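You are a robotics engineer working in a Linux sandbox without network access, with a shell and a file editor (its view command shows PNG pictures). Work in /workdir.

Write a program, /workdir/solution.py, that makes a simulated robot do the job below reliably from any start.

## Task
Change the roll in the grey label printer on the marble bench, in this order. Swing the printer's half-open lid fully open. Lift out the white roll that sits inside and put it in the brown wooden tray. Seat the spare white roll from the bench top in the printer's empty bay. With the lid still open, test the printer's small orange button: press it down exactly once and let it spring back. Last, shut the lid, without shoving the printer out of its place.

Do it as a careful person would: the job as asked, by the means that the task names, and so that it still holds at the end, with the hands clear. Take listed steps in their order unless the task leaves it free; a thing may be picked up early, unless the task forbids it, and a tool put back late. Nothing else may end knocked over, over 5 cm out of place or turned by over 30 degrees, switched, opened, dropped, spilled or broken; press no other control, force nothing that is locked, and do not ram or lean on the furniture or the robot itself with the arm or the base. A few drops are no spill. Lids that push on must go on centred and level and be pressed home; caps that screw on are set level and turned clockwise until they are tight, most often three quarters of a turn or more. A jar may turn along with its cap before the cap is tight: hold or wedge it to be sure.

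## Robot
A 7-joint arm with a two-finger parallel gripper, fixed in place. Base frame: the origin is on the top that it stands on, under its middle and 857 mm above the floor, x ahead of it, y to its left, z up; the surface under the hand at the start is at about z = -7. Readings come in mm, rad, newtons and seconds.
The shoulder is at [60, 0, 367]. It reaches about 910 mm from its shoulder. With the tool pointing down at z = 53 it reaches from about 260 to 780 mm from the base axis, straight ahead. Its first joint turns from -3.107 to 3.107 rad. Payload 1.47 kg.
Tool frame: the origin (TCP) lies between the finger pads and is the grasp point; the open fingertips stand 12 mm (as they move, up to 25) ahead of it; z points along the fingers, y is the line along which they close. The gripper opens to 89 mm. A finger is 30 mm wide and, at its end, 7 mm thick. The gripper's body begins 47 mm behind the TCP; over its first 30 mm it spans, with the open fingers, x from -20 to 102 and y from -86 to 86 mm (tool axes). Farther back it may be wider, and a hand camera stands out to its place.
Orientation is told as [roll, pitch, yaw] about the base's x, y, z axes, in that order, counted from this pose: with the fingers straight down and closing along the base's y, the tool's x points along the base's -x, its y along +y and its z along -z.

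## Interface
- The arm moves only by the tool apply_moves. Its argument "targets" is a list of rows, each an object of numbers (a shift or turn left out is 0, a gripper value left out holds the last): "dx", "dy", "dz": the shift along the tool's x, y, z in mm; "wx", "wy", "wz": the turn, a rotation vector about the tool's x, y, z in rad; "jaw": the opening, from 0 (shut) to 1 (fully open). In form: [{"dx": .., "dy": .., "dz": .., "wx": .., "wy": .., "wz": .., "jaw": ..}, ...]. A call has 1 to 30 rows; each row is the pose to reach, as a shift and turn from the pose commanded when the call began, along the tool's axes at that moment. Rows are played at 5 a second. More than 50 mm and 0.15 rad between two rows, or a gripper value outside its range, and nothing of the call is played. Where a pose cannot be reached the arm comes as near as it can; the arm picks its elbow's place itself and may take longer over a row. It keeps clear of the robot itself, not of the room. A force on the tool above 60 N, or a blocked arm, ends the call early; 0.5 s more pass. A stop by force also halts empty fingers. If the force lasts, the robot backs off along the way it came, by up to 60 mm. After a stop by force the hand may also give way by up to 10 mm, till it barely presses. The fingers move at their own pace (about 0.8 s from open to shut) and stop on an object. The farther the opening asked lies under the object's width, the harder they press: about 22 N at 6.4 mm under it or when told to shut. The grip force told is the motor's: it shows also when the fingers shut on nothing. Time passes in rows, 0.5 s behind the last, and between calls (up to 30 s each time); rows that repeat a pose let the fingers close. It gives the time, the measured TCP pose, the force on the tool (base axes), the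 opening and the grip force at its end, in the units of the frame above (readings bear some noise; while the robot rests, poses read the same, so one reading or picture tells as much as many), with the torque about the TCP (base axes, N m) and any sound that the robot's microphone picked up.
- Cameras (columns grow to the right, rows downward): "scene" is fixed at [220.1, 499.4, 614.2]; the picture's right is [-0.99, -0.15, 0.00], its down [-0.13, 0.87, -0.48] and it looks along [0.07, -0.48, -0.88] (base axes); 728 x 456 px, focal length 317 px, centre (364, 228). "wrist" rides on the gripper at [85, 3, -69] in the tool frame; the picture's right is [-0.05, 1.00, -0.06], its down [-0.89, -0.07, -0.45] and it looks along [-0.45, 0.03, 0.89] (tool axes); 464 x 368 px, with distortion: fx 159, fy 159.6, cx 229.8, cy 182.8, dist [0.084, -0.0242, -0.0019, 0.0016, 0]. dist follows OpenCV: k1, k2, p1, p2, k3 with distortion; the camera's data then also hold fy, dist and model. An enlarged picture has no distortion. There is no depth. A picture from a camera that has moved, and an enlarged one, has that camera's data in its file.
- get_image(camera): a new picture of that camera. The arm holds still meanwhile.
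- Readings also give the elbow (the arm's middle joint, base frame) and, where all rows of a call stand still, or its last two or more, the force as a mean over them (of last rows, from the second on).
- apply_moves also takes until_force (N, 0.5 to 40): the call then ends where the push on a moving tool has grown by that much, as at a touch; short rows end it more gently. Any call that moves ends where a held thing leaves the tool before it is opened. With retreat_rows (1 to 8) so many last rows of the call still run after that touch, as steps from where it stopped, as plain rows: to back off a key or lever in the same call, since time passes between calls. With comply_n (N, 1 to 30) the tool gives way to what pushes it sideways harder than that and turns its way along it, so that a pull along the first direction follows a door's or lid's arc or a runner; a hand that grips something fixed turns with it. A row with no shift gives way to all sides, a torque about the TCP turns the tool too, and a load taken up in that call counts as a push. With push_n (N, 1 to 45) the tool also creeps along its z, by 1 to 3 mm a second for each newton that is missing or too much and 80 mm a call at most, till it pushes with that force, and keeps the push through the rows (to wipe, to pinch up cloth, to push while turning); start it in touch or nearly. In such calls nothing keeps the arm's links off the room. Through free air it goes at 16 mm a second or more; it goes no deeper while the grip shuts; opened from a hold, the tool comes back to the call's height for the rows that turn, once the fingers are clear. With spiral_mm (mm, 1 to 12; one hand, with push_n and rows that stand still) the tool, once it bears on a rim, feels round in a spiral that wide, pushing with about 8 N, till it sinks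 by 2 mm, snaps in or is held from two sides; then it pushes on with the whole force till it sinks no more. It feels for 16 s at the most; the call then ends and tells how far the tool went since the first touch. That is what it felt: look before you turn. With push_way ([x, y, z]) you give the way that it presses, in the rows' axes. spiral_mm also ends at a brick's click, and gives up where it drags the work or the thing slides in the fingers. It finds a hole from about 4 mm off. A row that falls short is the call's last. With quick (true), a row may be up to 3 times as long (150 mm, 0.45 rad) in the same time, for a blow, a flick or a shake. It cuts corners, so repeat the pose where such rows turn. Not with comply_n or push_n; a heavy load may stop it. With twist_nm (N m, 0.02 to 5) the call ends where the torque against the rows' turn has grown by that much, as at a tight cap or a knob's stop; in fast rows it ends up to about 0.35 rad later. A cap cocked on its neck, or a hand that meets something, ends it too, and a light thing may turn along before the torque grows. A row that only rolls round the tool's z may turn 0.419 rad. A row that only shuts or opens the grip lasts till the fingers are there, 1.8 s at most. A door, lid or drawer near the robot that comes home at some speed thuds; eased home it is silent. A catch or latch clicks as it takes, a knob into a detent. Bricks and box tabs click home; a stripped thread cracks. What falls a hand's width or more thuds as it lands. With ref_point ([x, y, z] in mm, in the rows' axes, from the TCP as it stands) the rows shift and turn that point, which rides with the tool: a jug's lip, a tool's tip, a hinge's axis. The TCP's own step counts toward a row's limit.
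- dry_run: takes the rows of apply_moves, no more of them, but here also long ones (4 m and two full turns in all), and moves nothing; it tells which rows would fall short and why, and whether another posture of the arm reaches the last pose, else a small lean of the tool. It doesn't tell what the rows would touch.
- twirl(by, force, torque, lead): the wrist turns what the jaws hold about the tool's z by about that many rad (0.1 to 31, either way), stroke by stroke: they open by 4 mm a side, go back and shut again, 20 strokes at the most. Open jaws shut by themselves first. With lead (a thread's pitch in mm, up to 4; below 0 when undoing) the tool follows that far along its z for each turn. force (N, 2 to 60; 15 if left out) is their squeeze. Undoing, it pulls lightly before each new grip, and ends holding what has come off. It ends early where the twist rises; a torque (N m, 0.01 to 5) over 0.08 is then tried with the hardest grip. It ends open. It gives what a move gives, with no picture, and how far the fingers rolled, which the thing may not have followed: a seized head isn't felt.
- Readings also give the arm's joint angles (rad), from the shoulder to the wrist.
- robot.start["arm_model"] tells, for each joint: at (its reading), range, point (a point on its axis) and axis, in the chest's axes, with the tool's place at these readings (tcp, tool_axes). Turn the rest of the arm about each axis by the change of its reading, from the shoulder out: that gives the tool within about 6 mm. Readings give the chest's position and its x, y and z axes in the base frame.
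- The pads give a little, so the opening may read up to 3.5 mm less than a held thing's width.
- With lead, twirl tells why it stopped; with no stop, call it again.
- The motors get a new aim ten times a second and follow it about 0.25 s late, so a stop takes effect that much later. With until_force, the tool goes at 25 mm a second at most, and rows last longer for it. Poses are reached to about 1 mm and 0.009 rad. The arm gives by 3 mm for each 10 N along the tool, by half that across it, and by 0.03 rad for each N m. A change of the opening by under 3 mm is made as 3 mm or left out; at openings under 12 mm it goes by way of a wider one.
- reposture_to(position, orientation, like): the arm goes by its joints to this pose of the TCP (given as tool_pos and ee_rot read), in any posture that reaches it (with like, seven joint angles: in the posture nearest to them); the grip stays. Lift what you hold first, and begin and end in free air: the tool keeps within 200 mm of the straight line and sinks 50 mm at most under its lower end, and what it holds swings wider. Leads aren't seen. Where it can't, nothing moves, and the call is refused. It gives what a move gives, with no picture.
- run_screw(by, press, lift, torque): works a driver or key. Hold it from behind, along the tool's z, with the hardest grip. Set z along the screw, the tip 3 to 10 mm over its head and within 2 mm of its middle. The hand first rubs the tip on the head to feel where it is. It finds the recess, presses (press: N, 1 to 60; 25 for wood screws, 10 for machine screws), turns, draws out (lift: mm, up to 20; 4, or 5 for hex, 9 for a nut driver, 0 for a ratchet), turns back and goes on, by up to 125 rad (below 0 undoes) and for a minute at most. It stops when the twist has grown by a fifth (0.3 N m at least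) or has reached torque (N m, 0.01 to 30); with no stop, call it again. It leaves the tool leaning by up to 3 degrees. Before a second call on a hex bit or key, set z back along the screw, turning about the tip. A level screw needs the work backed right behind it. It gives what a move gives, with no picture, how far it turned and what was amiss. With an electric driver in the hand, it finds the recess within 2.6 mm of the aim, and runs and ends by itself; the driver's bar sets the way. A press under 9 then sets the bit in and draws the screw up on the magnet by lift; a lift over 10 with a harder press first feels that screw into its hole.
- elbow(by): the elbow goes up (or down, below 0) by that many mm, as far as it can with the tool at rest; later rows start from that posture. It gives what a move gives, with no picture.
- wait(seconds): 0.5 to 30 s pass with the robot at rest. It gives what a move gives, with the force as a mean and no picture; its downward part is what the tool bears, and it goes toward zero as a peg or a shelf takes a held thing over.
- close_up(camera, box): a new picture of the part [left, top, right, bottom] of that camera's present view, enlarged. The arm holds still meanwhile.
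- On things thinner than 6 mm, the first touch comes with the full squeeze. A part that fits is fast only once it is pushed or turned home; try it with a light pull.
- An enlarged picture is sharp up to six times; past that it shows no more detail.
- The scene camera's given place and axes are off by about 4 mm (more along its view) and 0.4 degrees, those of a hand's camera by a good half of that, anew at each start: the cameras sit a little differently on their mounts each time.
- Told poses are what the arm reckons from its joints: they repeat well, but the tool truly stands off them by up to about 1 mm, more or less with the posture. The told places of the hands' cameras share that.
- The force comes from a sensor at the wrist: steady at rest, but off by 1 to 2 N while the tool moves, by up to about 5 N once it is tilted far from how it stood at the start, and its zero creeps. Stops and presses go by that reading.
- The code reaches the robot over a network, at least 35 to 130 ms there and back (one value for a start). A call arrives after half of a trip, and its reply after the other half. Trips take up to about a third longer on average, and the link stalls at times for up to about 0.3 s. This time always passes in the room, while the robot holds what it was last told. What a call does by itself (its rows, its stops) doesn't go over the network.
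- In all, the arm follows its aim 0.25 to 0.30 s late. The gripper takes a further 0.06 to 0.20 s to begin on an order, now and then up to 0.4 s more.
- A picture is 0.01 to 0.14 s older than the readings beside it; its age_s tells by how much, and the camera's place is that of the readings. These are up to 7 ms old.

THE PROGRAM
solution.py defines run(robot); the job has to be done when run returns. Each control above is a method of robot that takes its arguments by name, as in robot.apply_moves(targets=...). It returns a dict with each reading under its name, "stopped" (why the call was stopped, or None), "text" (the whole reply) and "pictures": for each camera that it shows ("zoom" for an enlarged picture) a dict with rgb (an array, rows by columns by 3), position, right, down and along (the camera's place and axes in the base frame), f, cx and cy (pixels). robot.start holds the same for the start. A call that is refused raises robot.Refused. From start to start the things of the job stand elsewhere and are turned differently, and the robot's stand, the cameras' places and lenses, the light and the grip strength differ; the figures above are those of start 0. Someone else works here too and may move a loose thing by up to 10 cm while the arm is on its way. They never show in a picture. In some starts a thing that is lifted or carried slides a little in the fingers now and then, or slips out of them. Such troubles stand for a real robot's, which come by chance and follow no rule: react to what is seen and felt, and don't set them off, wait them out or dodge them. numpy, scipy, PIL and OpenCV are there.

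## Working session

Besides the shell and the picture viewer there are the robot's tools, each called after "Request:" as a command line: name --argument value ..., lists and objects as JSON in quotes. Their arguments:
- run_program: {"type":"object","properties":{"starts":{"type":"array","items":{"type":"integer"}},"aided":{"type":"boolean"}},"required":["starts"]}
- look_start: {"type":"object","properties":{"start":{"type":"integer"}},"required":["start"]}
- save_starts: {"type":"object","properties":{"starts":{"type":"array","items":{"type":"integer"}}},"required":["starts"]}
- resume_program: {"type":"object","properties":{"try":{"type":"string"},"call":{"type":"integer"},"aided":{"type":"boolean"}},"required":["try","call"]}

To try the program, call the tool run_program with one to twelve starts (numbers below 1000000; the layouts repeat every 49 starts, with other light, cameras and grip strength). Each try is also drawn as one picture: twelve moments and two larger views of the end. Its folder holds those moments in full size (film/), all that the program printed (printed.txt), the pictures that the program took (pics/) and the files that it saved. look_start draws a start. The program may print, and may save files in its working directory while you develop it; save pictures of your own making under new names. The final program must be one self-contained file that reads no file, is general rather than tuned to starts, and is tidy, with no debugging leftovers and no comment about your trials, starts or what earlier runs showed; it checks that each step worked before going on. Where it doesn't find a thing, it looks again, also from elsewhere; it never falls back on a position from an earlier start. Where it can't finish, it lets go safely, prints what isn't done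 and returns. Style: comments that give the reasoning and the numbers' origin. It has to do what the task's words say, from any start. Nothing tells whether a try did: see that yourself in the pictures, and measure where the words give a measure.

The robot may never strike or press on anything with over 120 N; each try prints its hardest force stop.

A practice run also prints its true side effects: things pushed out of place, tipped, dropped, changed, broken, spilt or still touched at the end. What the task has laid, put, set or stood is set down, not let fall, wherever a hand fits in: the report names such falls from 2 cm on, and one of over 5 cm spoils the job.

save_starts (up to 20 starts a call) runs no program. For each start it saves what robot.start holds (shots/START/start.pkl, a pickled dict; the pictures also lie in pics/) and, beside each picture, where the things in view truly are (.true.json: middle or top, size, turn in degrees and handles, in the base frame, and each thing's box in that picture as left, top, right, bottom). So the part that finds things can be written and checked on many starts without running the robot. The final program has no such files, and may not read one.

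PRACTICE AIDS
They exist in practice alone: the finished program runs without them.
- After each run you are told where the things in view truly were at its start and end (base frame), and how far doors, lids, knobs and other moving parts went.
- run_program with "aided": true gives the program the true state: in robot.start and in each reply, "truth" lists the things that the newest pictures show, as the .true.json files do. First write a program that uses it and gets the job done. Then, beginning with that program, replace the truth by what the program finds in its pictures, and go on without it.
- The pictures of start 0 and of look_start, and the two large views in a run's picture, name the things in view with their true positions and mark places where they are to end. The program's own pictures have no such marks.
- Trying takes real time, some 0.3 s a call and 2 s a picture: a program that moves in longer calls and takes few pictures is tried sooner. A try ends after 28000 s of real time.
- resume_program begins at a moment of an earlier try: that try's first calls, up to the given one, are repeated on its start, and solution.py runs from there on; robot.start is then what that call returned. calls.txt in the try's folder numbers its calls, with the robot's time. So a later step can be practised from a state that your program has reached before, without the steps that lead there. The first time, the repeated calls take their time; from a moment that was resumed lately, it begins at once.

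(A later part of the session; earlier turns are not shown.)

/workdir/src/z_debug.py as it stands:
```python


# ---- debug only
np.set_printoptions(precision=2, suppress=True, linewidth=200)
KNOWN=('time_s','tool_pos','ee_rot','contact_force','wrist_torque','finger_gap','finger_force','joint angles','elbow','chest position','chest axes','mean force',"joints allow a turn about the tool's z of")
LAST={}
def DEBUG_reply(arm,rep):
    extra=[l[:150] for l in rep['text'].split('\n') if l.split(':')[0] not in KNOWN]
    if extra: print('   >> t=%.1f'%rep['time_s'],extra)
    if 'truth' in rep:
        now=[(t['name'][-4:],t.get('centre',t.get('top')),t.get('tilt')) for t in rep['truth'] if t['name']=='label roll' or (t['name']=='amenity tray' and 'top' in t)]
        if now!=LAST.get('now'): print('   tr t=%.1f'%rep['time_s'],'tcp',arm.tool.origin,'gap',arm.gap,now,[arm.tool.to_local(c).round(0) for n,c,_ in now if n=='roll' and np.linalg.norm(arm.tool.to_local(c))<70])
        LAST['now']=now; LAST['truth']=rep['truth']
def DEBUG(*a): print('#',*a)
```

Request:
run_program --starts '[2,3,5,10,19,27,30,34]' --aided true

```text
start 2: the program ran to its end; ended at 7 s after 9 calls; force stops 0; side effects: none; picture: runs/008_start2/film.png
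truly, at the start (base frame, mm): label printer lid middle [565.0, 68.0, 143.0], turned to 41.6 degrees (shut 0.0, open 105.0); label roll middle [553.0, 81.0, 50.0], turned -137.0 degrees; amenity tray top [461.0, 428.0, 5.0], turned -101.0 degrees; label roll middle [195.0, 260.0, 24.0], turned -11.0 degrees; print button middle [474.0, 114.0, 74.0], slid to -0.0 (shut 0.0, open 3.0)
truly, at the end (base frame, mm): label printer lid middle [565.0, 68.0, 143.0], turned to 41.6 degrees (shut 0.0, open 105.0); label roll middle [553.0, 81.0, 50.0], turned -137.0 degrees; amenity tray top [461.0, 428.0, 5.0], turned -101.0 degrees; label roll middle [195.0, 260.0, 24.0], turned -11.0 degrees; print button middle [474.0, 114.0, 74.0], slid to -0.0 (shut 0.0, open 3.0)
truly, parts that move: label printer lid turns from 0 (shut) to 105 (open) degrees: 41.6 at the start, 41.6 to 41.6 on the way, 41.6 at the end; print button slides from 0 (shut) to 3 (open) mm: -0 at the start, -0 to -0 on the way, -0 at the end

start 3: the program ran to its end; ended at 161 s after 130 calls; force stops 0; side effects: none; picture: runs/008_start3/film.png
truly, at the start (base frame, mm): label printer lid middle [631.0, 97.0, 151.0], turned to 51.4 degrees (shut 0.0, open 105.0); label roll middle [613.0, 114.0, 51.0], turned -133.0 degrees; amenity tray top [620.0, 348.0, 7.0], turned -38.0 degrees; label roll middle [173.0, 316.0, 25.0], turned -8.0 degrees; print button middle [531.0, 141.0, 75.0], slid to -0.0 (shut 0.0, open 3.0); label printer middle [584.0, 141.0, 50.0], turned -133.0 degrees; wrapped jasmine soap middle [322.0, 13.0, 9.0], turned -120.0 degrees; amenity tray middle [620.0, 348.0, 14.0], turned -38.0 degrees
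truly, at the end (base frame, mm): label printer lid middle [670.0, 62.0, 156.0], turned to 102.8 degrees (shut 0.0, open 105.0); label roll middle [621.0, 348.0, 32.0], turned -118.0 degrees; amenity tray top [620.0, 349.0, 7.0], turned -38.0 degrees; label roll middle [615.0, 112.0, 51.0], turned 119.0 degrees; print button middle [533.0, 139.0, 75.0], slid to -0.0 (shut 0.0, open 3.0); label printer middle [586.0, 140.0, 50.0], turned -133.0 degrees; wrapped jasmine soap middle [322.0, 13.0, 9.0], turned -120.0 degrees; mini shampoo bottle middle [377.0, -93.0, 40.0], turned -126.0 degrees; amenity tray middle [620.0, 349.0, 14.0], turned -38.0 degrees; rechargeable battery middle [260.0, -144.0, 25.0], turned -133.0 degrees; label printer cord middle [738.0, 21.0, 46.0]; spares drawer middle [300.0, 258.0, -179.0], slid to 0.0 (shut 0.0, open 336.0); rechargeable battery middle [189.0, -146.0, 25.0], turned -133.0 degrees; label printer plug middle [800.0, -49.0, 170.0], turned -133.0 degrees
truly, parts that move: label printer lid turns from 0 (shut) to 105 (open) degrees: 51.4 at the start, 51.4 to 105 on the way, 102.8 at the end; print button slides from 0 (shut) to 3 (open) mm: -0 at the start, -0 to 3 on the way, -0 at the end; spares drawer slides from 0 (shut) to 336 (open) mm: 0 at the start, 0 to 0 on the way, 0 at the end; steriliser box start button slides from 0 (shut) to 3 (open) mm: -0 at the start, -0 to -0 on the way, -0 at the end; steriliser box lid turns from 0 (shut) to 105 (open) degrees: -0 at the start, -0 to -0 on the way, -0 at the end

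start 5: the program ran to its end; ended at 74 s after 64 calls; force stops 0; side effects: none; picture: runs/008_start5/film.png
truly, at the start (base frame, mm): label printer lid middle [616.0, 99.0, 143.0], turned to 49.1 degrees (shut 0.0, open 105.0); label roll middle [600.0, 116.0, 45.0], turned -137.0 degrees; amenity tray top [371.0, 465.0, -1.0], turned -154.0 degrees; label roll middle [327.0, 56.0, 19.0], turned 132.0 degrees; print button middle [520.0, 149.0, 69.0], slid to -0.0 (shut 0.0, open 3.0); amenity tray middle [371.0, 465.0, 5.0], turned -154.0 degrees
truly, at the end (base frame, mm): label printer lid middle [653.0, 60.0, 149.0], turned to 105.0 degrees (shut 0.0, open 105.0); label roll middle [371.0, 466.0, 24.0], turned -74.0 degrees; label roll middle [326.0, 56.0, 19.0], turned 131.0 degrees; print button middle [520.0, 148.0, 69.0], slid to -0.0 (shut 0.0, open 3.0); mini shampoo bottle middle [362.0, -43.0, 38.0], turned 152.0 degrees; wrapped jasmine soap middle [235.0, 31.0, 3.0], turned -63.0 degrees; rechargeable battery middle [233.0, -121.0, 18.0], turned -137.0 degrees; rechargeable battery middle [162.0, -119.0, 18.0], turned -137.0 degrees; label printer middle [573.0, 145.0, 44.0], turned -137.0 degrees; rechargeable battery middle [167.0, -197.0, 18.0], turned -137.0 degrees; battery charger middle [331.0, -269.0, 30.0], turned -137.0 degrees; battery charger contact cover middle [352.0, -291.0, 71.0], turned to -0.0 degrees (shut 0.0, open 105.0); spares drawer middle [296.0, 278.0, -186.0], slid to 0.0 (shut 0.0, open 336.0); battery tester test button middle [209.0, -329.0, 19.0], slid to -0.0 (shut 0.0, open 3.0); battery charger cord middle [415.0, -353.0, 30.0]; amenity tray middle [371.0, 465.0, 5.0], turned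 -154.0 degrees
truly, parts that move: label printer lid turns from 0 (shut) to 105 (open) degrees: 49.1 at the start, 49.1 to 105 on the way, 105 at the end; print button slides from 0 (shut) to 3 (open) mm: -0 at the start, -0 to -0 on the way, -0 at the end; spares drawer slides from 0 (shut) to 336 (open) mm: 0 at the start, 0 to 0 on the way, 0 at the end; steriliser box start button slides from 0 (shut) to 3 (open) mm: -0 at the start, -0 to -0 on the way, -0 at the end; steriliser box lid turns from 0 (shut) to 105 (open) degrees: -0 at the start, -0 to -0 on the way, -0 at the end; battery drawer slides from 0 (shut) to 336 (open) mm: 0 at the start, 0 to 0 on the way, 0 at the end; battery charger contact cover turns from 0 (shut) to 105 (open) degrees: -0 at the start, -0 to -0 on the way, -0 at the end; battery tester test button slides from 0 (shut) to 3 (open) mm: -0 at the start, -0 to -0 on the way, -0 at the end

start 10: the program ran to its end; ended at 62 s after 57 calls; force stops 0; side effects: none; picture: runs/008_start10/film.png
truly, at the start (base frame, mm): label printer lid middle [590.0, 88.0, 142.0], turned to 39.8 degrees (shut 0.0, open 105.0); label roll middle [579.0, 100.0, 50.0], turned -139.0 degrees; amenity tray top [582.0, 557.0, 4.0], turned -142.0 degrees; label roll middle [189.0, 220.0, 24.0], turned 157.0 degrees; print button middle [500.0, 136.0, 74.0], slid to -0.0 (shut 0.0, open 3.0); toothpaste tube middle [531.0, -112.0, 532.0], turned -158.0 degrees; toothpaste tube middle [429.0, -205.0, 532.0], turned -127.0 degrees; toothpaste tube middle [575.0, -158.0, 532.0], turned -151.0 degrees; hand cream tube middle [375.0, -248.0, 532.0], turned -143.0 degrees; hand cream tube middle [417.0, -294.0, 532.0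], turned -121.0 degrees; hand cream tube middle [364.0, -339.0, 532.0], turned -154.0 degrees
truly, at the end (base frame, mm): label printer lid middle [630.0, 42.0, 154.0], turned to 105.0 degrees (shut 0.0, open 105.0); label roll middle [582.0, 558.0, 29.0], turned -83.0 degrees; amenity tray top [582.0, 557.0, 4.0], turned -142.0 degrees; label roll middle [189.0, 220.0, 24.0], turned 157.0 degrees; label printer bay top [579.0, 100.0, 25.0], turned -139.0 degrees; amenity tray middle [582.0, 557.0, 11.0], turned -142.0 degrees; toothbrush middle [773.0, 508.0, 7.0], turned -138.0 degrees; toothbrush middle [803.0, 474.0, 7.0], turned -140.0 degrees; comb middle [839.0, 426.0, 1.0], turned -136.0 degrees; citric cleaner bottle middle [928.0, 530.0, 61.0], turned -139.0 degrees; steriliser box start button middle [842.0, 331.0, 33.0], slid to -0.0 (shut 0.0, open 3.0); bangle middle [934.0, 622.0, 4.0], turned -139.0 degrees
truly, parts that move: label printer lid turns from 0 (shut) to 105 (open) degrees: 39.8 at the start, 39.8 to 105 on the way, 105 at the end; print button slides from 0 (shut) to 3 (open) mm: -0 at the start, -0 to -0 on the way, -0 at the end; spares drawer slides from 0 (shut) to 336 (open) mm: 0 at the start, 0 to 0 on the way, 0 at the end; steriliser box start button slides from 0 (shut) to 3 (open) mm: -0 at the start, -0 to -0 on the way, -0 at the end; steriliser box lid turns from 0 (shut) to 105 (open) degrees: -0 at the start, -0 to -0 on the way, -0 at the end

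start 19: the program ran to its end; ended at 7 s after 9 calls; force stops 0; side effects: none; picture: runs/008_start19/film.png
truly, at the start (base frame, mm): label printer lid middle [617.0, 144.0, 137.0], turned to 42.3 degrees (shut 0.0, open 105.0); label roll middle [604.0, 156.0, 43.0], turned -133.0 degrees; amenity tray top [487.0, 558.0, -2.0], turned -139.0 degrees; label roll middle [189.0, 205.0, 17.0], turned 150.0 degrees; toothpaste tube middle [579.0, -60.0, 527.0], turned -152.0 degrees; toothpaste tube middle [487.0, -163.0, 527.0], turned -120.0 degrees; toothpaste tube middle [627.0, -101.0, 527.0], turned -145.0 degrees; toothpaste tube middle [533.0, -202.0, 527.0], turned -132.0 degrees; hand cream tube middle [437.0, -212.0, 527.0], turned -136.0 degrees; hand cream tube middle [484.0, -253.0, 527.0], turned -115.0 degrees; label printer plug middle [792.0, -5.0, 162.0], turned -133.0 degrees; mini shampoo bottle middle [338.0, -104.0, 35.0], turned 154.0 degrees; label printer middle [574.0, 183.0, 42.0], turned -133.0 degrees; mini lotion bottle middle [823.0, 210.0, 515.0], turned -157.0 degrees; label printer cord middle [728.0, 65.0, 39.0]; wrapped jasmine soap middle [251.0, -37.0, 1.0], turned -119.0 degrees
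truly, at the end (base frame, mm): label printer lid middle [617.0, 144.0, 137.0], turned to 42.3 degrees (shut 0.0, open 105.0); label roll middle [604.0, 156.0, 43.0], turned -133.0 degrees; amenity tray top [487.0, 558.0, -2.0], turned -139.0 degrees; label roll middle [189.0, 205.0, 17.0], turned 150.0 degrees; print button middle [522.0, 183.0, 67.0], slid to -0.0 (shut 0.0, open 3.0); toothpaste tube middle [579.0, -60.0, 527.0], turned -152.0 degrees; toothpaste tube middle [487.0, -163.0, 527.0], turned -120.0 degrees; toothpaste tube middle [627.0, -101.0, 527.0], turned -145.0 degrees; toothpaste tube middle [533.0, -202.0, 527.0], turned -132.0 degrees; hand cream tube middle [437.0, -212.0, 527.0], turned -136.0 degrees; hand cream tube middle [484.0, -253.0, 527.0], turned -115.0 degrees; mini lotion bottle middle [823.0, 210.0, 515.0], turned -157.0 degrees; label printer plug middle [792.0, -5.0, 162.0], turned -133.0 degrees; mini lotion bottle middle [875.0, 160.0, 515.0], turned -136.0 degrees; mini shampoo bottle middle [338.0, -104.0, 35.0], turned 154.0 degrees; label printer middle [574.0, 183.0, 42.0], turned -133.0 degrees
truly, parts that move: label printer lid turns from 0 (shut) to 105 (open) degrees: 42.3 at the start, 42.3 to 42.3 on the way, 42.3 at the end; print button slides from 0 (shut) to 3 (open) mm: -0 at the start, -0 to -0 on the way, -0 at the end

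start 27: the program ran to its end; ended at 7 s after 9 calls; force stops 0; side effects: none; picture: runs/008_start27/film.png
truly, at the start (base frame, mm): label printer lid middle [612.0, 24.0, 141.0], turned to 45.0 degrees (shut 0.0, open 105.0); label roll middle [598.0, 39.0, 45.0], turned -135.0 degrees; amenity tray top [446.0, 460.0, 1.0], turned 68.0 degrees; label roll middle [455.0, 17.0, 19.0], turned 72.0 degrees; print button middle [517.0, 69.0, 69.0], slid to -0.0 (shut 0.0, open 3.0); amenity tray middle [446.0, 460.0, 7.0], turned 68.0 degrees
truly, at the end (base frame, mm): label printer lid middle [612.0, 24.0, 141.0], turned to 45.0 degrees (shut 0.0, open 105.0); label roll middle [598.0, 39.0, 45.0], turned -135.0 degrees; amenity tray top [446.0, 460.0, 1.0], turned 68.0 degrees; label roll middle [455.0, 17.0, 19.0], turned 72.0 degrees; print button middle [517.0, 69.0, 69.0], slid to -0.0 (shut 0.0, open 3.0)
truly, parts that move: label printer lid turns from 0 (shut) to 105 (open) degrees: 45 at the start, 45 to 45 on the way, 45 at the end; print button slides from 0 (shut) to 3 (open) mm: -0 at the start, -0 to -0 on the way, -0 at the end

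start 30: the program ran to its end; ended at 133 s after 122 calls; force stops 0; side effects: none; picture: runs/008_start30/film.png
truly, at the start (base frame, mm): label printer lid middle [96.0, -636.0, 134.0], turned to 38.3 degrees (shut 0.0, open 105.0); label roll middle [106.0, -625.0, 43.0], turned 138.0 degrees; amenity tray top [613.0, -637.0, -2.0], turned 134.0 degrees; label roll middle [235.0, -478.0, 17.0], turned -139.0 degrees
truly, at the end (base frame, mm): label printer lid middle [56.0, -682.0, 149.0], turned to 101.7 degrees (shut 0.0, open 105.0); label roll middle [557.0, -573.0, 23.0], turned 161.0 degrees; amenity tray top [613.0, -637.0, -2.0], turned 134.0 degrees; label roll middle [105.0, -627.0, 43.0], turned -120.0 degrees; print button middle [130.0, -544.0, 67.0], slid to -0.0 (shut 0.0, open 3.0); label printer middle [132.0, -597.0, 42.0], turned 138.0 degrees; mini shampoo bottle middle [-70.0, -392.0, 35.0], turned 103.0 degrees; wrapped jasmine soap middle [-99.0, -277.0, 1.0], turned 118.0 degrees; rechargeable battery middle [-159.0, -278.0, 17.0], turned 138.0 degrees; label printer cord middle [17.0, -752.0, 39.0]; spares drawer middle [243.0, -309.0, -187.0], slid to 0.0 (shut 0.0, open 336.0); rechargeable battery middle [-163.0, -207.0, 17.0], turned 138.0 degrees; label printer plug middle [-52.0, -816.0, 162.0], turned 138.0 degrees
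truly, parts that move: label printer lid turns from 0 (shut) to 105 (open) degrees: 38.3 at the start, 38.3 to 105 on the way, 101.7 at the end; print button slides from 0 (shut) to 3 (open) mm: -0 at the start, -0 to 3 on the way, -0 at the end; spares drawer slides from 0 (shut) to 336 (open) mm: 0 at the start, 0 to 0 on the way, 0 at the end; steriliser box lid turns from 0 (shut) to 105 (open) degrees: -0 at the start, -0 to -0 on the way, -0 at the end; steriliser box start button slides from 0 (shut) to 3 (open) mm: -0 at the start, -0 to -0 on the way, -0 at the end; battery drawer slides from 0 (shut) to 336 (open) mm: 0 at the start, 0 to 0 on the way, 0 at the end

start 34: the program ran to its end; ended at 59 s after 56 calls; force stops 0; side effects: none; picture: runs/008_start34/film.png
truly, at the start (base frame, mm): label printer lid middle [173.0, -525.0, 143.0], turned to 52.3 degrees (shut 0.0, open 105.0); label roll middle [189.0, -505.0, 43.0], turned 141.0 degrees; amenity tray top [747.0, -438.0, -1.0], turned -41.0 degrees; label roll middle [218.0, -58.0, 17.0], turned -91.0 degrees; label printer bay top [189.0, -505.0, 18.0], turned 141.0 degrees; print button middle [210.0, -422.0, 67.0], slid to -0.0 (shut 0.0, open 3.0); toothpaste tube middle [-29.0, -496.0, 532.0], turned 122.0 degrees; label printer middle [214.0, -474.0, 42.0], turned 141.0 degrees; toothpaste tube middle [-81.0, -456.0, 532.0], turned 142.0 degrees; toothpaste tube middle [-66.0, -547.0, 532.0], turned 130.0 degrees
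truly, at the end (base frame, mm): label printer lid middle [140.0, -566.0, 148.0], turned to 105.0 degrees (shut 0.0, open 105.0); label roll middle [747.0, -439.0, 24.0], turned -143.0 degrees; amenity tray top [747.0, -438.0, -1.0], turned -41.0 degrees; label roll middle [218.0, -58.0, 17.0], turned -91.0 degrees; amenity tray middle [747.0, -438.0, 6.0], turned -41.0 degrees; toothbrush middle [625.0, -623.0, 0.0], turned 142.0 degrees; toothbrush middle [613.0, -667.0, 0.0], turned 146.0 degrees; citric cleaner bottle cap middle [674.0, -771.0, 114.0], turned 141.0 degrees; tooth mug middle [962.0, -675.0, 40.0], turned 141.0 degrees; citric cleaner bottle middle [674.0, -771.0, 55.0], turned 141.0 degrees; bangle middle [765.0, -761.0, -3.0], turned 141.0 degrees; comb middle [517.0, -681.0, -5.0], turned 142.0 degrees; battery drawer middle [729.0, -519.0, -187.0], slid to 0.0 (shut 0.0, open 336.0)
truly, parts that move: label printer lid turns from 0 (shut) to 105 (open) degrees: 52.3 at the start, 52.3 to 105 on the way, 105 at the end; print button slides from 0 (shut) to 3 (open) mm: -0 at the start, -0 to -0 on the way, -0 at the end; spares drawer slides from 0 (shut) to 336 (open) mm: 0 at the start, 0 to 0 on the way, 0 at the end; steriliser box start button slides from 0 (shut) to 3 (open) mm: -0 at the start, -0 to -0 on the way, -0 at the end; steriliser box lid turns from 0 (shut) to 105 (open) degrees: -0 at the start, -0 to -0 on the way, -0 at the end; battery drawer slides from 0 (shut) to 336 (open) mm: 0 at the start, 0 to 0 on the way, 0 at the end
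```

```bash
cd /workdir/runs; for s in 2 3 5 10 19 27 30 34; do echo "== $s"; grep -E "TROUBLE|route|choose|pull|^# \[|leant|btn [5-9]|hook" 008_start$s/printed.txt | cut -c1-200; done; tail -n 8 008_start5/printed.txt | cut -c1-250 | sed 's/ *$//'
```

```text
== 2
# route inf
TROUBLE no route
== 3
# route 0.9920826552621858
# choose 0.036000000000000004 [615.59 350.36  65.    -0.49   0.58] 0.05796384811401367
# choose 1.3679999999999999 [177.92 316.9   58.     3.32   0.58] 0.21796393394470215
# route 0.784
# btn 5 [-0.42  1.76  0.25] 1 [2.4]
# btn 6 [-0.67  2.6   0.31] 1 [3.0]
# btn 7 [0.2  1.94 0.31] 1 [2.9]
# hook [-0.05  0.47  0.35  1.91 -1.48  0.87  2.09]
# pull True
# [102.8]
== 5
# route 1.130644032976862
# choose 0.056 [366.2  463.6   57.     0.28   0.58] 0.07491683959960938
# choose 3.4781132293035295 [328.02  51.11  52.     1.78   0.58] 0.23984193801879883
# route inf
TROUBLE no route
== 10
# route 1.1387483412383426
# choose 0.06 [577.04 556.4   62.     0.12   0.58] 0.07948851585388184
# choose inf None 0.2026069164276123
TROUBLE no pose
== 19
# route inf
TROUBLE no route
== 27
# route inf
TROUBLE no route
== 30
# route 0.21159853018434588
# choose 0.505248710458973 [ 559.36 -568.18   56.     -1.9     0.58] 0.23703432083129883
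# choose 0.11866666666666667 [ 239.33 -475.49   50.     -2.62    0.58] 0.05898880958557129
# route 0.32734516133552777
# btn 5 [ 0.17  2.03 -0.03] 1 [3.0]
# btn 6 [ 0.09  1.91 -0.09] 1 [2.8]
# hook [-1.16  0.66 -0.42  1.69 -1.14  0.45  1.85]
# pull True
# [101.7]
== 34
# route 0.4800611480075478
# choose 0.2398349650029376 [ 743.96 -434.03   57.     -0.92    0.58] 0.19385647773742676
# choose inf None 0.2174091339111328
TROUBLE no pose
# choose 3.4781132293035295 [328.02  51.11  52.     1.78   0.58] 0.23984193801879883
   tr t=61.0 tcp [337.6  67.2 178.8] gap 84.0 [('roll', [371.0, 466.0, 24.0], 0), ('roll', [327.0, 56.0, 19.0], 0)] []
# q [-1.88  1.1   1.3   2.75 -0.95  0.8  -1.37]
# touch False [-0.02  0.39  0.  ]
# route inf
TROUBLE no route
   tr t=73.8 tcp [327.9  51.3 112.5] gap 88.8 [('roll', [371.0, 466.0, 24.0], 0), ('roll', [326.0, 56.0, 19.0], 0)] []
```

```bash
cd /workdir && ls && ls src dev && cat src/a_head.py
```

```text
dev
pics
runs
shots
solution.py
src
start0
dev:
common.py
e1.py
e2.py
e3.py
k2.py
kin.py
lib0.py
ov.py
ov2.py
ov3.py
ov4.py
sheet.py
survey.py
survey2.py

src:
a_head.py
aided.py
b_arm.py
z_debug.py
"""Change the roll in the label printer, test its button and shut its lid.

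Units are mm, rad and N. The printer's frame has its origin on the bench under
the middle of the lid's hinge, x along the hinge, y toward the front and z up.
A hand pose is (x, y, z, heading, tilt): the fingers close along a level line
and lean from straight down toward the heading by the tilt, the camera on top.
"""
import itertools

import cv2
import numpy as np
from scipy import ndimage
from scipy.optimize import least_squares
from scipy.spatial.transform import Rotation

DEG = np.pi / 180
UP = np.array([0.0, 0.0, 1.0])

# The printer's shape, measured in close-ups; boxes are (low corner, high corner).
BODY = ((-60, 1, 0), (60, 131, 100))
FOOT = ((-60, 1, 0), (60, 191, 22))
BAY = ((-55, 6, 26), (55, 106, 100))
SEAT = np.array([0.0, 56.0, 26.0])        # middle of the bay's floor
DISPLAY = ((-10, 131, 65), (45, 131, 85))
BUTTON = np.array([-36.0, 137.0, 75.0])   # middle of its face; it slides along -y
BUTTON_RADIUS, BUTTON_TRAVEL = 9.0, 3.0
HINGE = np.array([0.0, 0.0, 102.0])
LID = ((-60, 1, 0), (60, 112, 12))        # counted from the hinge, with the lid shut
TAB = ((-15, 112, 2), (15, 124, 8))
LID_STOP = 105 * DEG
ROLL_RADIUS, ROLL_HEIGHT, CORE_RADIUS = 30.0, 50.0, 12.0
TRAY_FLOOR, TRAY_RIM, TRAY_WALL = 6.0, 25.0, 12.0

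# The printer stands with its back to a wall with sockets, under a loaded shelf
# whose front edge is about over the hinge (printer's frame).
WALL = ((-2000, -600, 0), (2000, -165, 2000))
SHELF = ((-2000, -600, 455), (2000, -12, 2000))
BENCH = ((-2000, -600, -100), (2000, 2000, 0))
# The robot's own plate and camera pole (base frame).
PLATE = ((-160, -125, -20), (142, 202, 95))
POLE = ((-155, 115, 0), (-75, 195, 1500))

FULL_GAP = 89.0
# The two edges of the shut fingertips in the tool's frame: 30 wide, 25 ahead.
UPPER_TIP = np.array([15.0, 0.0, 25.0])
LOWER_TIP = np.array([-15.0, 0.0, 25.0])


class Trouble(Exception):
    """A step did not go as it should."""


# ---------------------------------------------------------------- geometry

def turn(axis, angle):
    return Rotation.from_euler(axis, angle).as_matrix()


def wrap(angle):
    return (angle + np.pi) % (2 * np.pi) - np.pi


def unit(v):
    return v / np.linalg.norm(v, axis=-1, keepdims=True)


def level(heading):
    return np.array([np.cos(heading), np.sin(heading), 0.0])


def corners(box):
    return np.array(list(itertools.product(*zip(*box))), float)


def ring(count):
    """Level unit vectors all round."""
    return np.array([level(a) for a in np.arange(count) * 2 * np.pi / count])


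class Frame:
    """A place and a set of axes, given in the base frame."""

    def __init__(self, origin=(0, 0, 0), yaw=0.0, axes=None):
        self.origin = np.array(origin, float)
        self.yaw = yaw
        self.axes = turn('z', yaw) if axes is None else axes

    def to_base(self, points):
        return self.origin + np.asarray(points, float) @ self.axes.T

    def to_local(self, points):
        return (np.asarray(points, float) - self.origin) @ self.axes


def lid_frame(printer, angle):
    return Frame(printer.to_base(HINGE), axes=printer.axes @ turn('x', angle))


def hand_frame(pose):
    axes = turn('z', pose[3]) @ turn('y', -pose[4]) @ np.diag([1.0, -1.0, -1.0])
    return Frame(pose[:3], axes=axes)


def hand_pose(place, heading, tilt, tool_point=(0, 0, 0)):
    """The pose that brings a point of the tool to a place."""
    pose = np.array([0, 0, 0, heading, tilt], float)
    pose[:3] = place - hand_frame(pose).to_base(tool_point)
    return pose


def shifted(pose, shift):
    return pose + np.r_[shift, 0, 0]


def box_distance(points, frame, box):
    local = frame.to_local(points)
    return np.linalg.norm(local - np.clip(local, *box), axis=-1)
```

```bash
cd /workdir && cat src/b_arm.py
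```

```text
# ---------------------------------------------------------------- the arm

def rows_through(poses, step):
    """Cut a chain of poses into rows under the robot's limit of 0.15 rad."""
    rows = []
    for a, b in zip(poses, poses[1:]):
        span = max(np.linalg.norm((b - a)[:3]) / step, np.linalg.norm((b - a)[3:]) / 0.13)
        count = int(np.ceil(span - 1e-6))
        rows += [a + (b - a) * (k + 1) / count for k in range(count)]
    return rows or [poses[-1]]


def hand_balls(gap):
    """Balls (x, y, z, radius) in the tool's frame that cover the hand."""
    # The fingers swing on 55 mm links, from 12 mm ahead when open to 25 when shut.
    tip = np.sqrt(55 ** 2 - (gap / 2 - 9) ** 2) - 30
    side = [(8, gap / 2 + 4, tip - 6, 8), (-8, gap / 2 + 4, tip - 6, 8),      # fingertip
            (0, gap / 2 + 2, tip - 26, 15), (0, gap / 2 + 18, tip - 56, 17),  # finger
            (0, gap / 4 + 50, -62, 16), (0, 30, -70, 26), (0, 16, -115, 40)]  # knuckle, body
    middle = [(88, 0, -72, 28), (55, 0, -105, 20),                            # camera, stalk
              (-32, 0, -92, 22), (-32, 0, -115, 22), (0, 0, -165, 56), (0, 0, -240, 50)]
    return np.array(side + [(x, -y, z, r) for x, y, z, r in side] + middle, float)


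class Chain:
    """The arm's kinematics, to foresee where its links go."""

    def __init__(self, start):
        model, chest = start['arm_model'], np.array(start['chest position'])
        self.rest = np.array(model['at'])
        self.low, self.high = np.array(model['range']).T
        self.points = np.array(model['point']) + chest
        self.axes = unit(np.array(model['axis']))
        self.tool = Frame(model['tcp'] + chest, axes=np.array(model['tool_axes']).T)
        self.shoulder = self.points[1]

    def forward(self, joints):
        """The tool's frame, and a point and the direction of each joint's axis."""
        turns = Rotation.from_rotvec(self.axes * (joints - self.rest)[:, None]).as_matrix()
        rot, shift, points, axes = np.eye(3), np.zeros(3), [], []
        for point, axis, own in zip(self.points, self.axes, turns):
            points.append(rot @ point + shift)
            axes.append(rot @ axis)
            shift = shift + rot @ (point - own @ point)
            rot = rot @ own
        tool = Frame(rot @ self.tool.origin + shift, axes=rot @ self.tool.axes)
        return tool, np.array(points), np.array(axes)

    def follow(self, joints, goal):
        """Go to a nearby tool frame with the least joint motion, as the robot does.

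        Gives the joints, the miss in mm and balls that cover forearm and elbow.
        """
        lever = 300.0  # mm that count as much as a radian
        for _ in range(3):
            tool, points, axes = self.forward(joints)
            miss = np.r_[(goal.origin - tool.origin) / lever,
                         np.cross(tool.axes.T, goal.axes.T).sum(0) / 2]
            slope = np.vstack([np.cross(axes, tool.origin - points).T / lever, axes.T])
            joints = joints + slope.T @ np.linalg.solve(slope @ slope.T + 1e-3 * np.eye(6), miss)
        # The forearm passes the wrist on one side and sticks out 133 mm there.
        elbow, wrist, ahead, side = points[3], points[5], axes[4], -axes[5]
        balls = [(*wrist, 48), (*(wrist + 85 * side), 48), (*(wrist + 80 * side - 70 * ahead), 45),
                 (*(wrist + 40 * side - 140 * ahead), 50), (*(wrist - 210 * ahead), 50),
                 (*(wrist - 280 * ahead), 55), (*elbow, 70), (*(elbow - 85 * axes[3]), 60)]
        return joints, lever * np.linalg.norm(miss), np.array(balls)


class Arm:
    """Moves the hand to poses in the base frame and keeps the latest readings."""

    def __init__(self, robot):
        self.robot = robot
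        self.chain = Chain(robot.start)
        self.clicks = 0
        self._read(robot.start)
        self._adopt_measured()

    def _read(self, reply):
        axes = turn('xyz', reply['ee_rot']) @ np.diag([-1.0, 1.0, -1.0])
        self.tool = Frame(reply['tool_pos'], axes=axes)
        self.joints = np.array(reply['joint angles'])
        self.force = np.array(reply.get('mean force', reply['contact_force']))
        self.gap = reply['finger_gap']
        self.clicks += str(reply.get('heard', '')).count('click')

    def _adopt_measured(self):
        """After a stop, the robot counts its rows from about where the tool is."""
        axes = self.tool.axes
        self.aim = self.tool
        self.pose = np.r_[self.tool.origin, np.arctan2(axes[0, 1], -axes[1, 1]),
                          np.arctan2(axes[2, 0], -axes[2, 2])]

    def play(self, poses, gap=None, until_force=None):
        """Play poses as rows. Tells whether the touch asked for ended them."""
        options = {'until_force': until_force} if until_force else {}
        for first in range(0, len(poses), 22):  # 22 rows stay under half a turn
            part, rows = poses[first:first + 22], []
            for frame in map(hand_frame, part):
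                spin = Rotation.from_matrix(self.aim.axes.T @ frame.axes).as_rotvec()
                values = np.r_[self.aim.to_local(frame.origin), spin].tolist()
                rows.append(dict(zip(('dx', 'dy', 'dz', 'wx', 'wy', 'wz'), values)))
                if gap is not None:
                    rows[-1]['jaw'] = gap / FULL_GAP
            reply = self.robot.apply_moves(targets=rows, **options)
            self._read(reply)
            DEBUG_reply(self, reply)
            if reply['stopped'] or 'out of reach' in reply['text']:
                self._adopt_measured()
                if until_force and 'as much as was asked' in (reply['stopped'] or ''):
                    return True
                raise Trouble(reply['stopped'] or 'a pose was out of reach')
            self.pose, self.aim = part[-1], hand_frame(part[-1])
        return False

    def move(self, *poses, step=35.0, gap=None):
        """Go through free air; step is the length of a row, a fifth of the speed."""
        self.play(rows_through(self._chained(poses), step), gap)
        # Unloaded, the tool stands at its aim: that wears off what a stop left over.
        slack = Rotation.from_matrix(self.tool.axes @ self.aim.axes.T).as_rotvec()
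        self.aim = Frame((self.aim.origin + self.tool.origin) / 2,
                         axes=Rotation.from_rotvec(slack / 2).as_matrix() @ self.aim.axes)

    def feel(self, *poses, force, step=4.0):
        """Go slowly until the push on the tool has grown by force; tells if it did."""
        return self.play(rows_through(self._chained(poses), step), until_force=force)

    def nudge(self, shift=(0, 0, 0)):
        """Make a small step and give the force at rest, where the sensor is steady."""
        self.play([shifted(self.pose, shift)])
        self._read(self.robot.wait(seconds=0.5))
        return self.force

    def set_gap(self, gap):
        self.play([self.pose] * 3, gap)

    def _chained(self, poses):
        """The present pose and these, each heading reached the short way round."""
        chain = [self.pose]
        for pose in poses:
            chain.append(np.r_[pose[:3], chain[-1][3] + wrap(pose[3] - chain[-1][3]), pose[4]])
        return chain

    def strain(self, rows, joints, solids, hand):
        """How near rows come to solids, joint ends and a straight wrist or elbow.

        Gives that as a cost, infinite where they can't be played, and the last joints.
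        """
        balls, path = [], []
        for frame in map(hand_frame, rows):
            joints, miss, links = self.chain.follow(joints, frame)
            spare = np.minimum(joints - self.chain.low, self.chain.high - joints).min()
            # With a straight wrist (joint 6 at 0) the forearm would whip round.
            if miss > 1.5 or spare < 0.08 or joints[5] < 0.2:
                return np.inf, joints
            path.append((spare, joints[5]))
            balls += [links, np.c_[frame.to_base(hand[:, :3]), hand[:, 3]]]
        balls = np.vstack(balls)
        room = np.min([box_distance(balls[:, :3], *solid) for solid in solids], 0) - balls[:, 3]
        room = room.reshape(len(rows), -1)
        link_room, hand_room = room[:, :len(links)].min(), room[:, len(links):].min()
        if link_room < 12 or hand_room < 4:
            return np.inf, joints
        spare, bend = np.min(path, 0)
        comfort = np.array([spare / 0.5, bend / 0.65, link_room / 50, hand_room / 20])
        return float(np.sum(np.maximum(1 / comfort - 1, 0))), joints

    def route(self, goal, solids, hand, height, then=(), then_hand=None):
        """The cheapest way to a pose: up to the height, across, and down.

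        The poses in then must be playable from its end. Gives the cost and the rows.
        """
        start, best = self.pose, (np.inf, None)
        a, b = (shifted(p, UP * max(0, height - p[2])) for p in (start, goal))
        (r0, az0), (r1, az1) = ((np.hypot(*v[:2]), np.arctan2(v[1], v[0]))
                                for v in (a[:3] - self.chain.shoulder, b[:3] - self.chain.shoulder))
        # The last joint reads about azimuth minus heading and can't pass half a turn.
        twist = self.joints[6] + wrap(az0 - start[3] - self.joints[6])
        swing = wrap(az1 - az0)
        heading = start[3] + swing + twist - wrap(az1 - goal[3])
        b, goal, *then = (p + [0, 0, 0, heading - goal[3], 0] for p in (b, goal, *then))
        # Ways across: straight, round the shoulder, and round it with the hand upright.
        arc = [np.r_[self.chain.shoulder[:2] + max(r0 + (r1 - r0) * t, 330)
                     * level(az0 + swing * t)[:2], (a + (b - a) * t)[2:]] for t in (0.25, 0.5, 0.75)]
        upright = [np.r_[p[:3], h, 0] for p, h in zip(arc, (a[3], arc[1][3], b[3]))]
        for extra, across in ((0.0, []), (0.1, arc), (0.6, upright)):
            if best[0] <= extra + 0.2:
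                break
            rows = rows_through([start, a, *across, b, goal], 35.0)
            cost, joints = self.strain(rows, self.joints, solids, hand)
            if then and np.isfinite(cost):
                cost += self.strain(rows_through([goal, *then], 25.0), joints, solids, then_hand)[0]
            cost += extra + 0.004 * len(rows)
            if cost < best[0]:
                best = cost, rows
        return best
```

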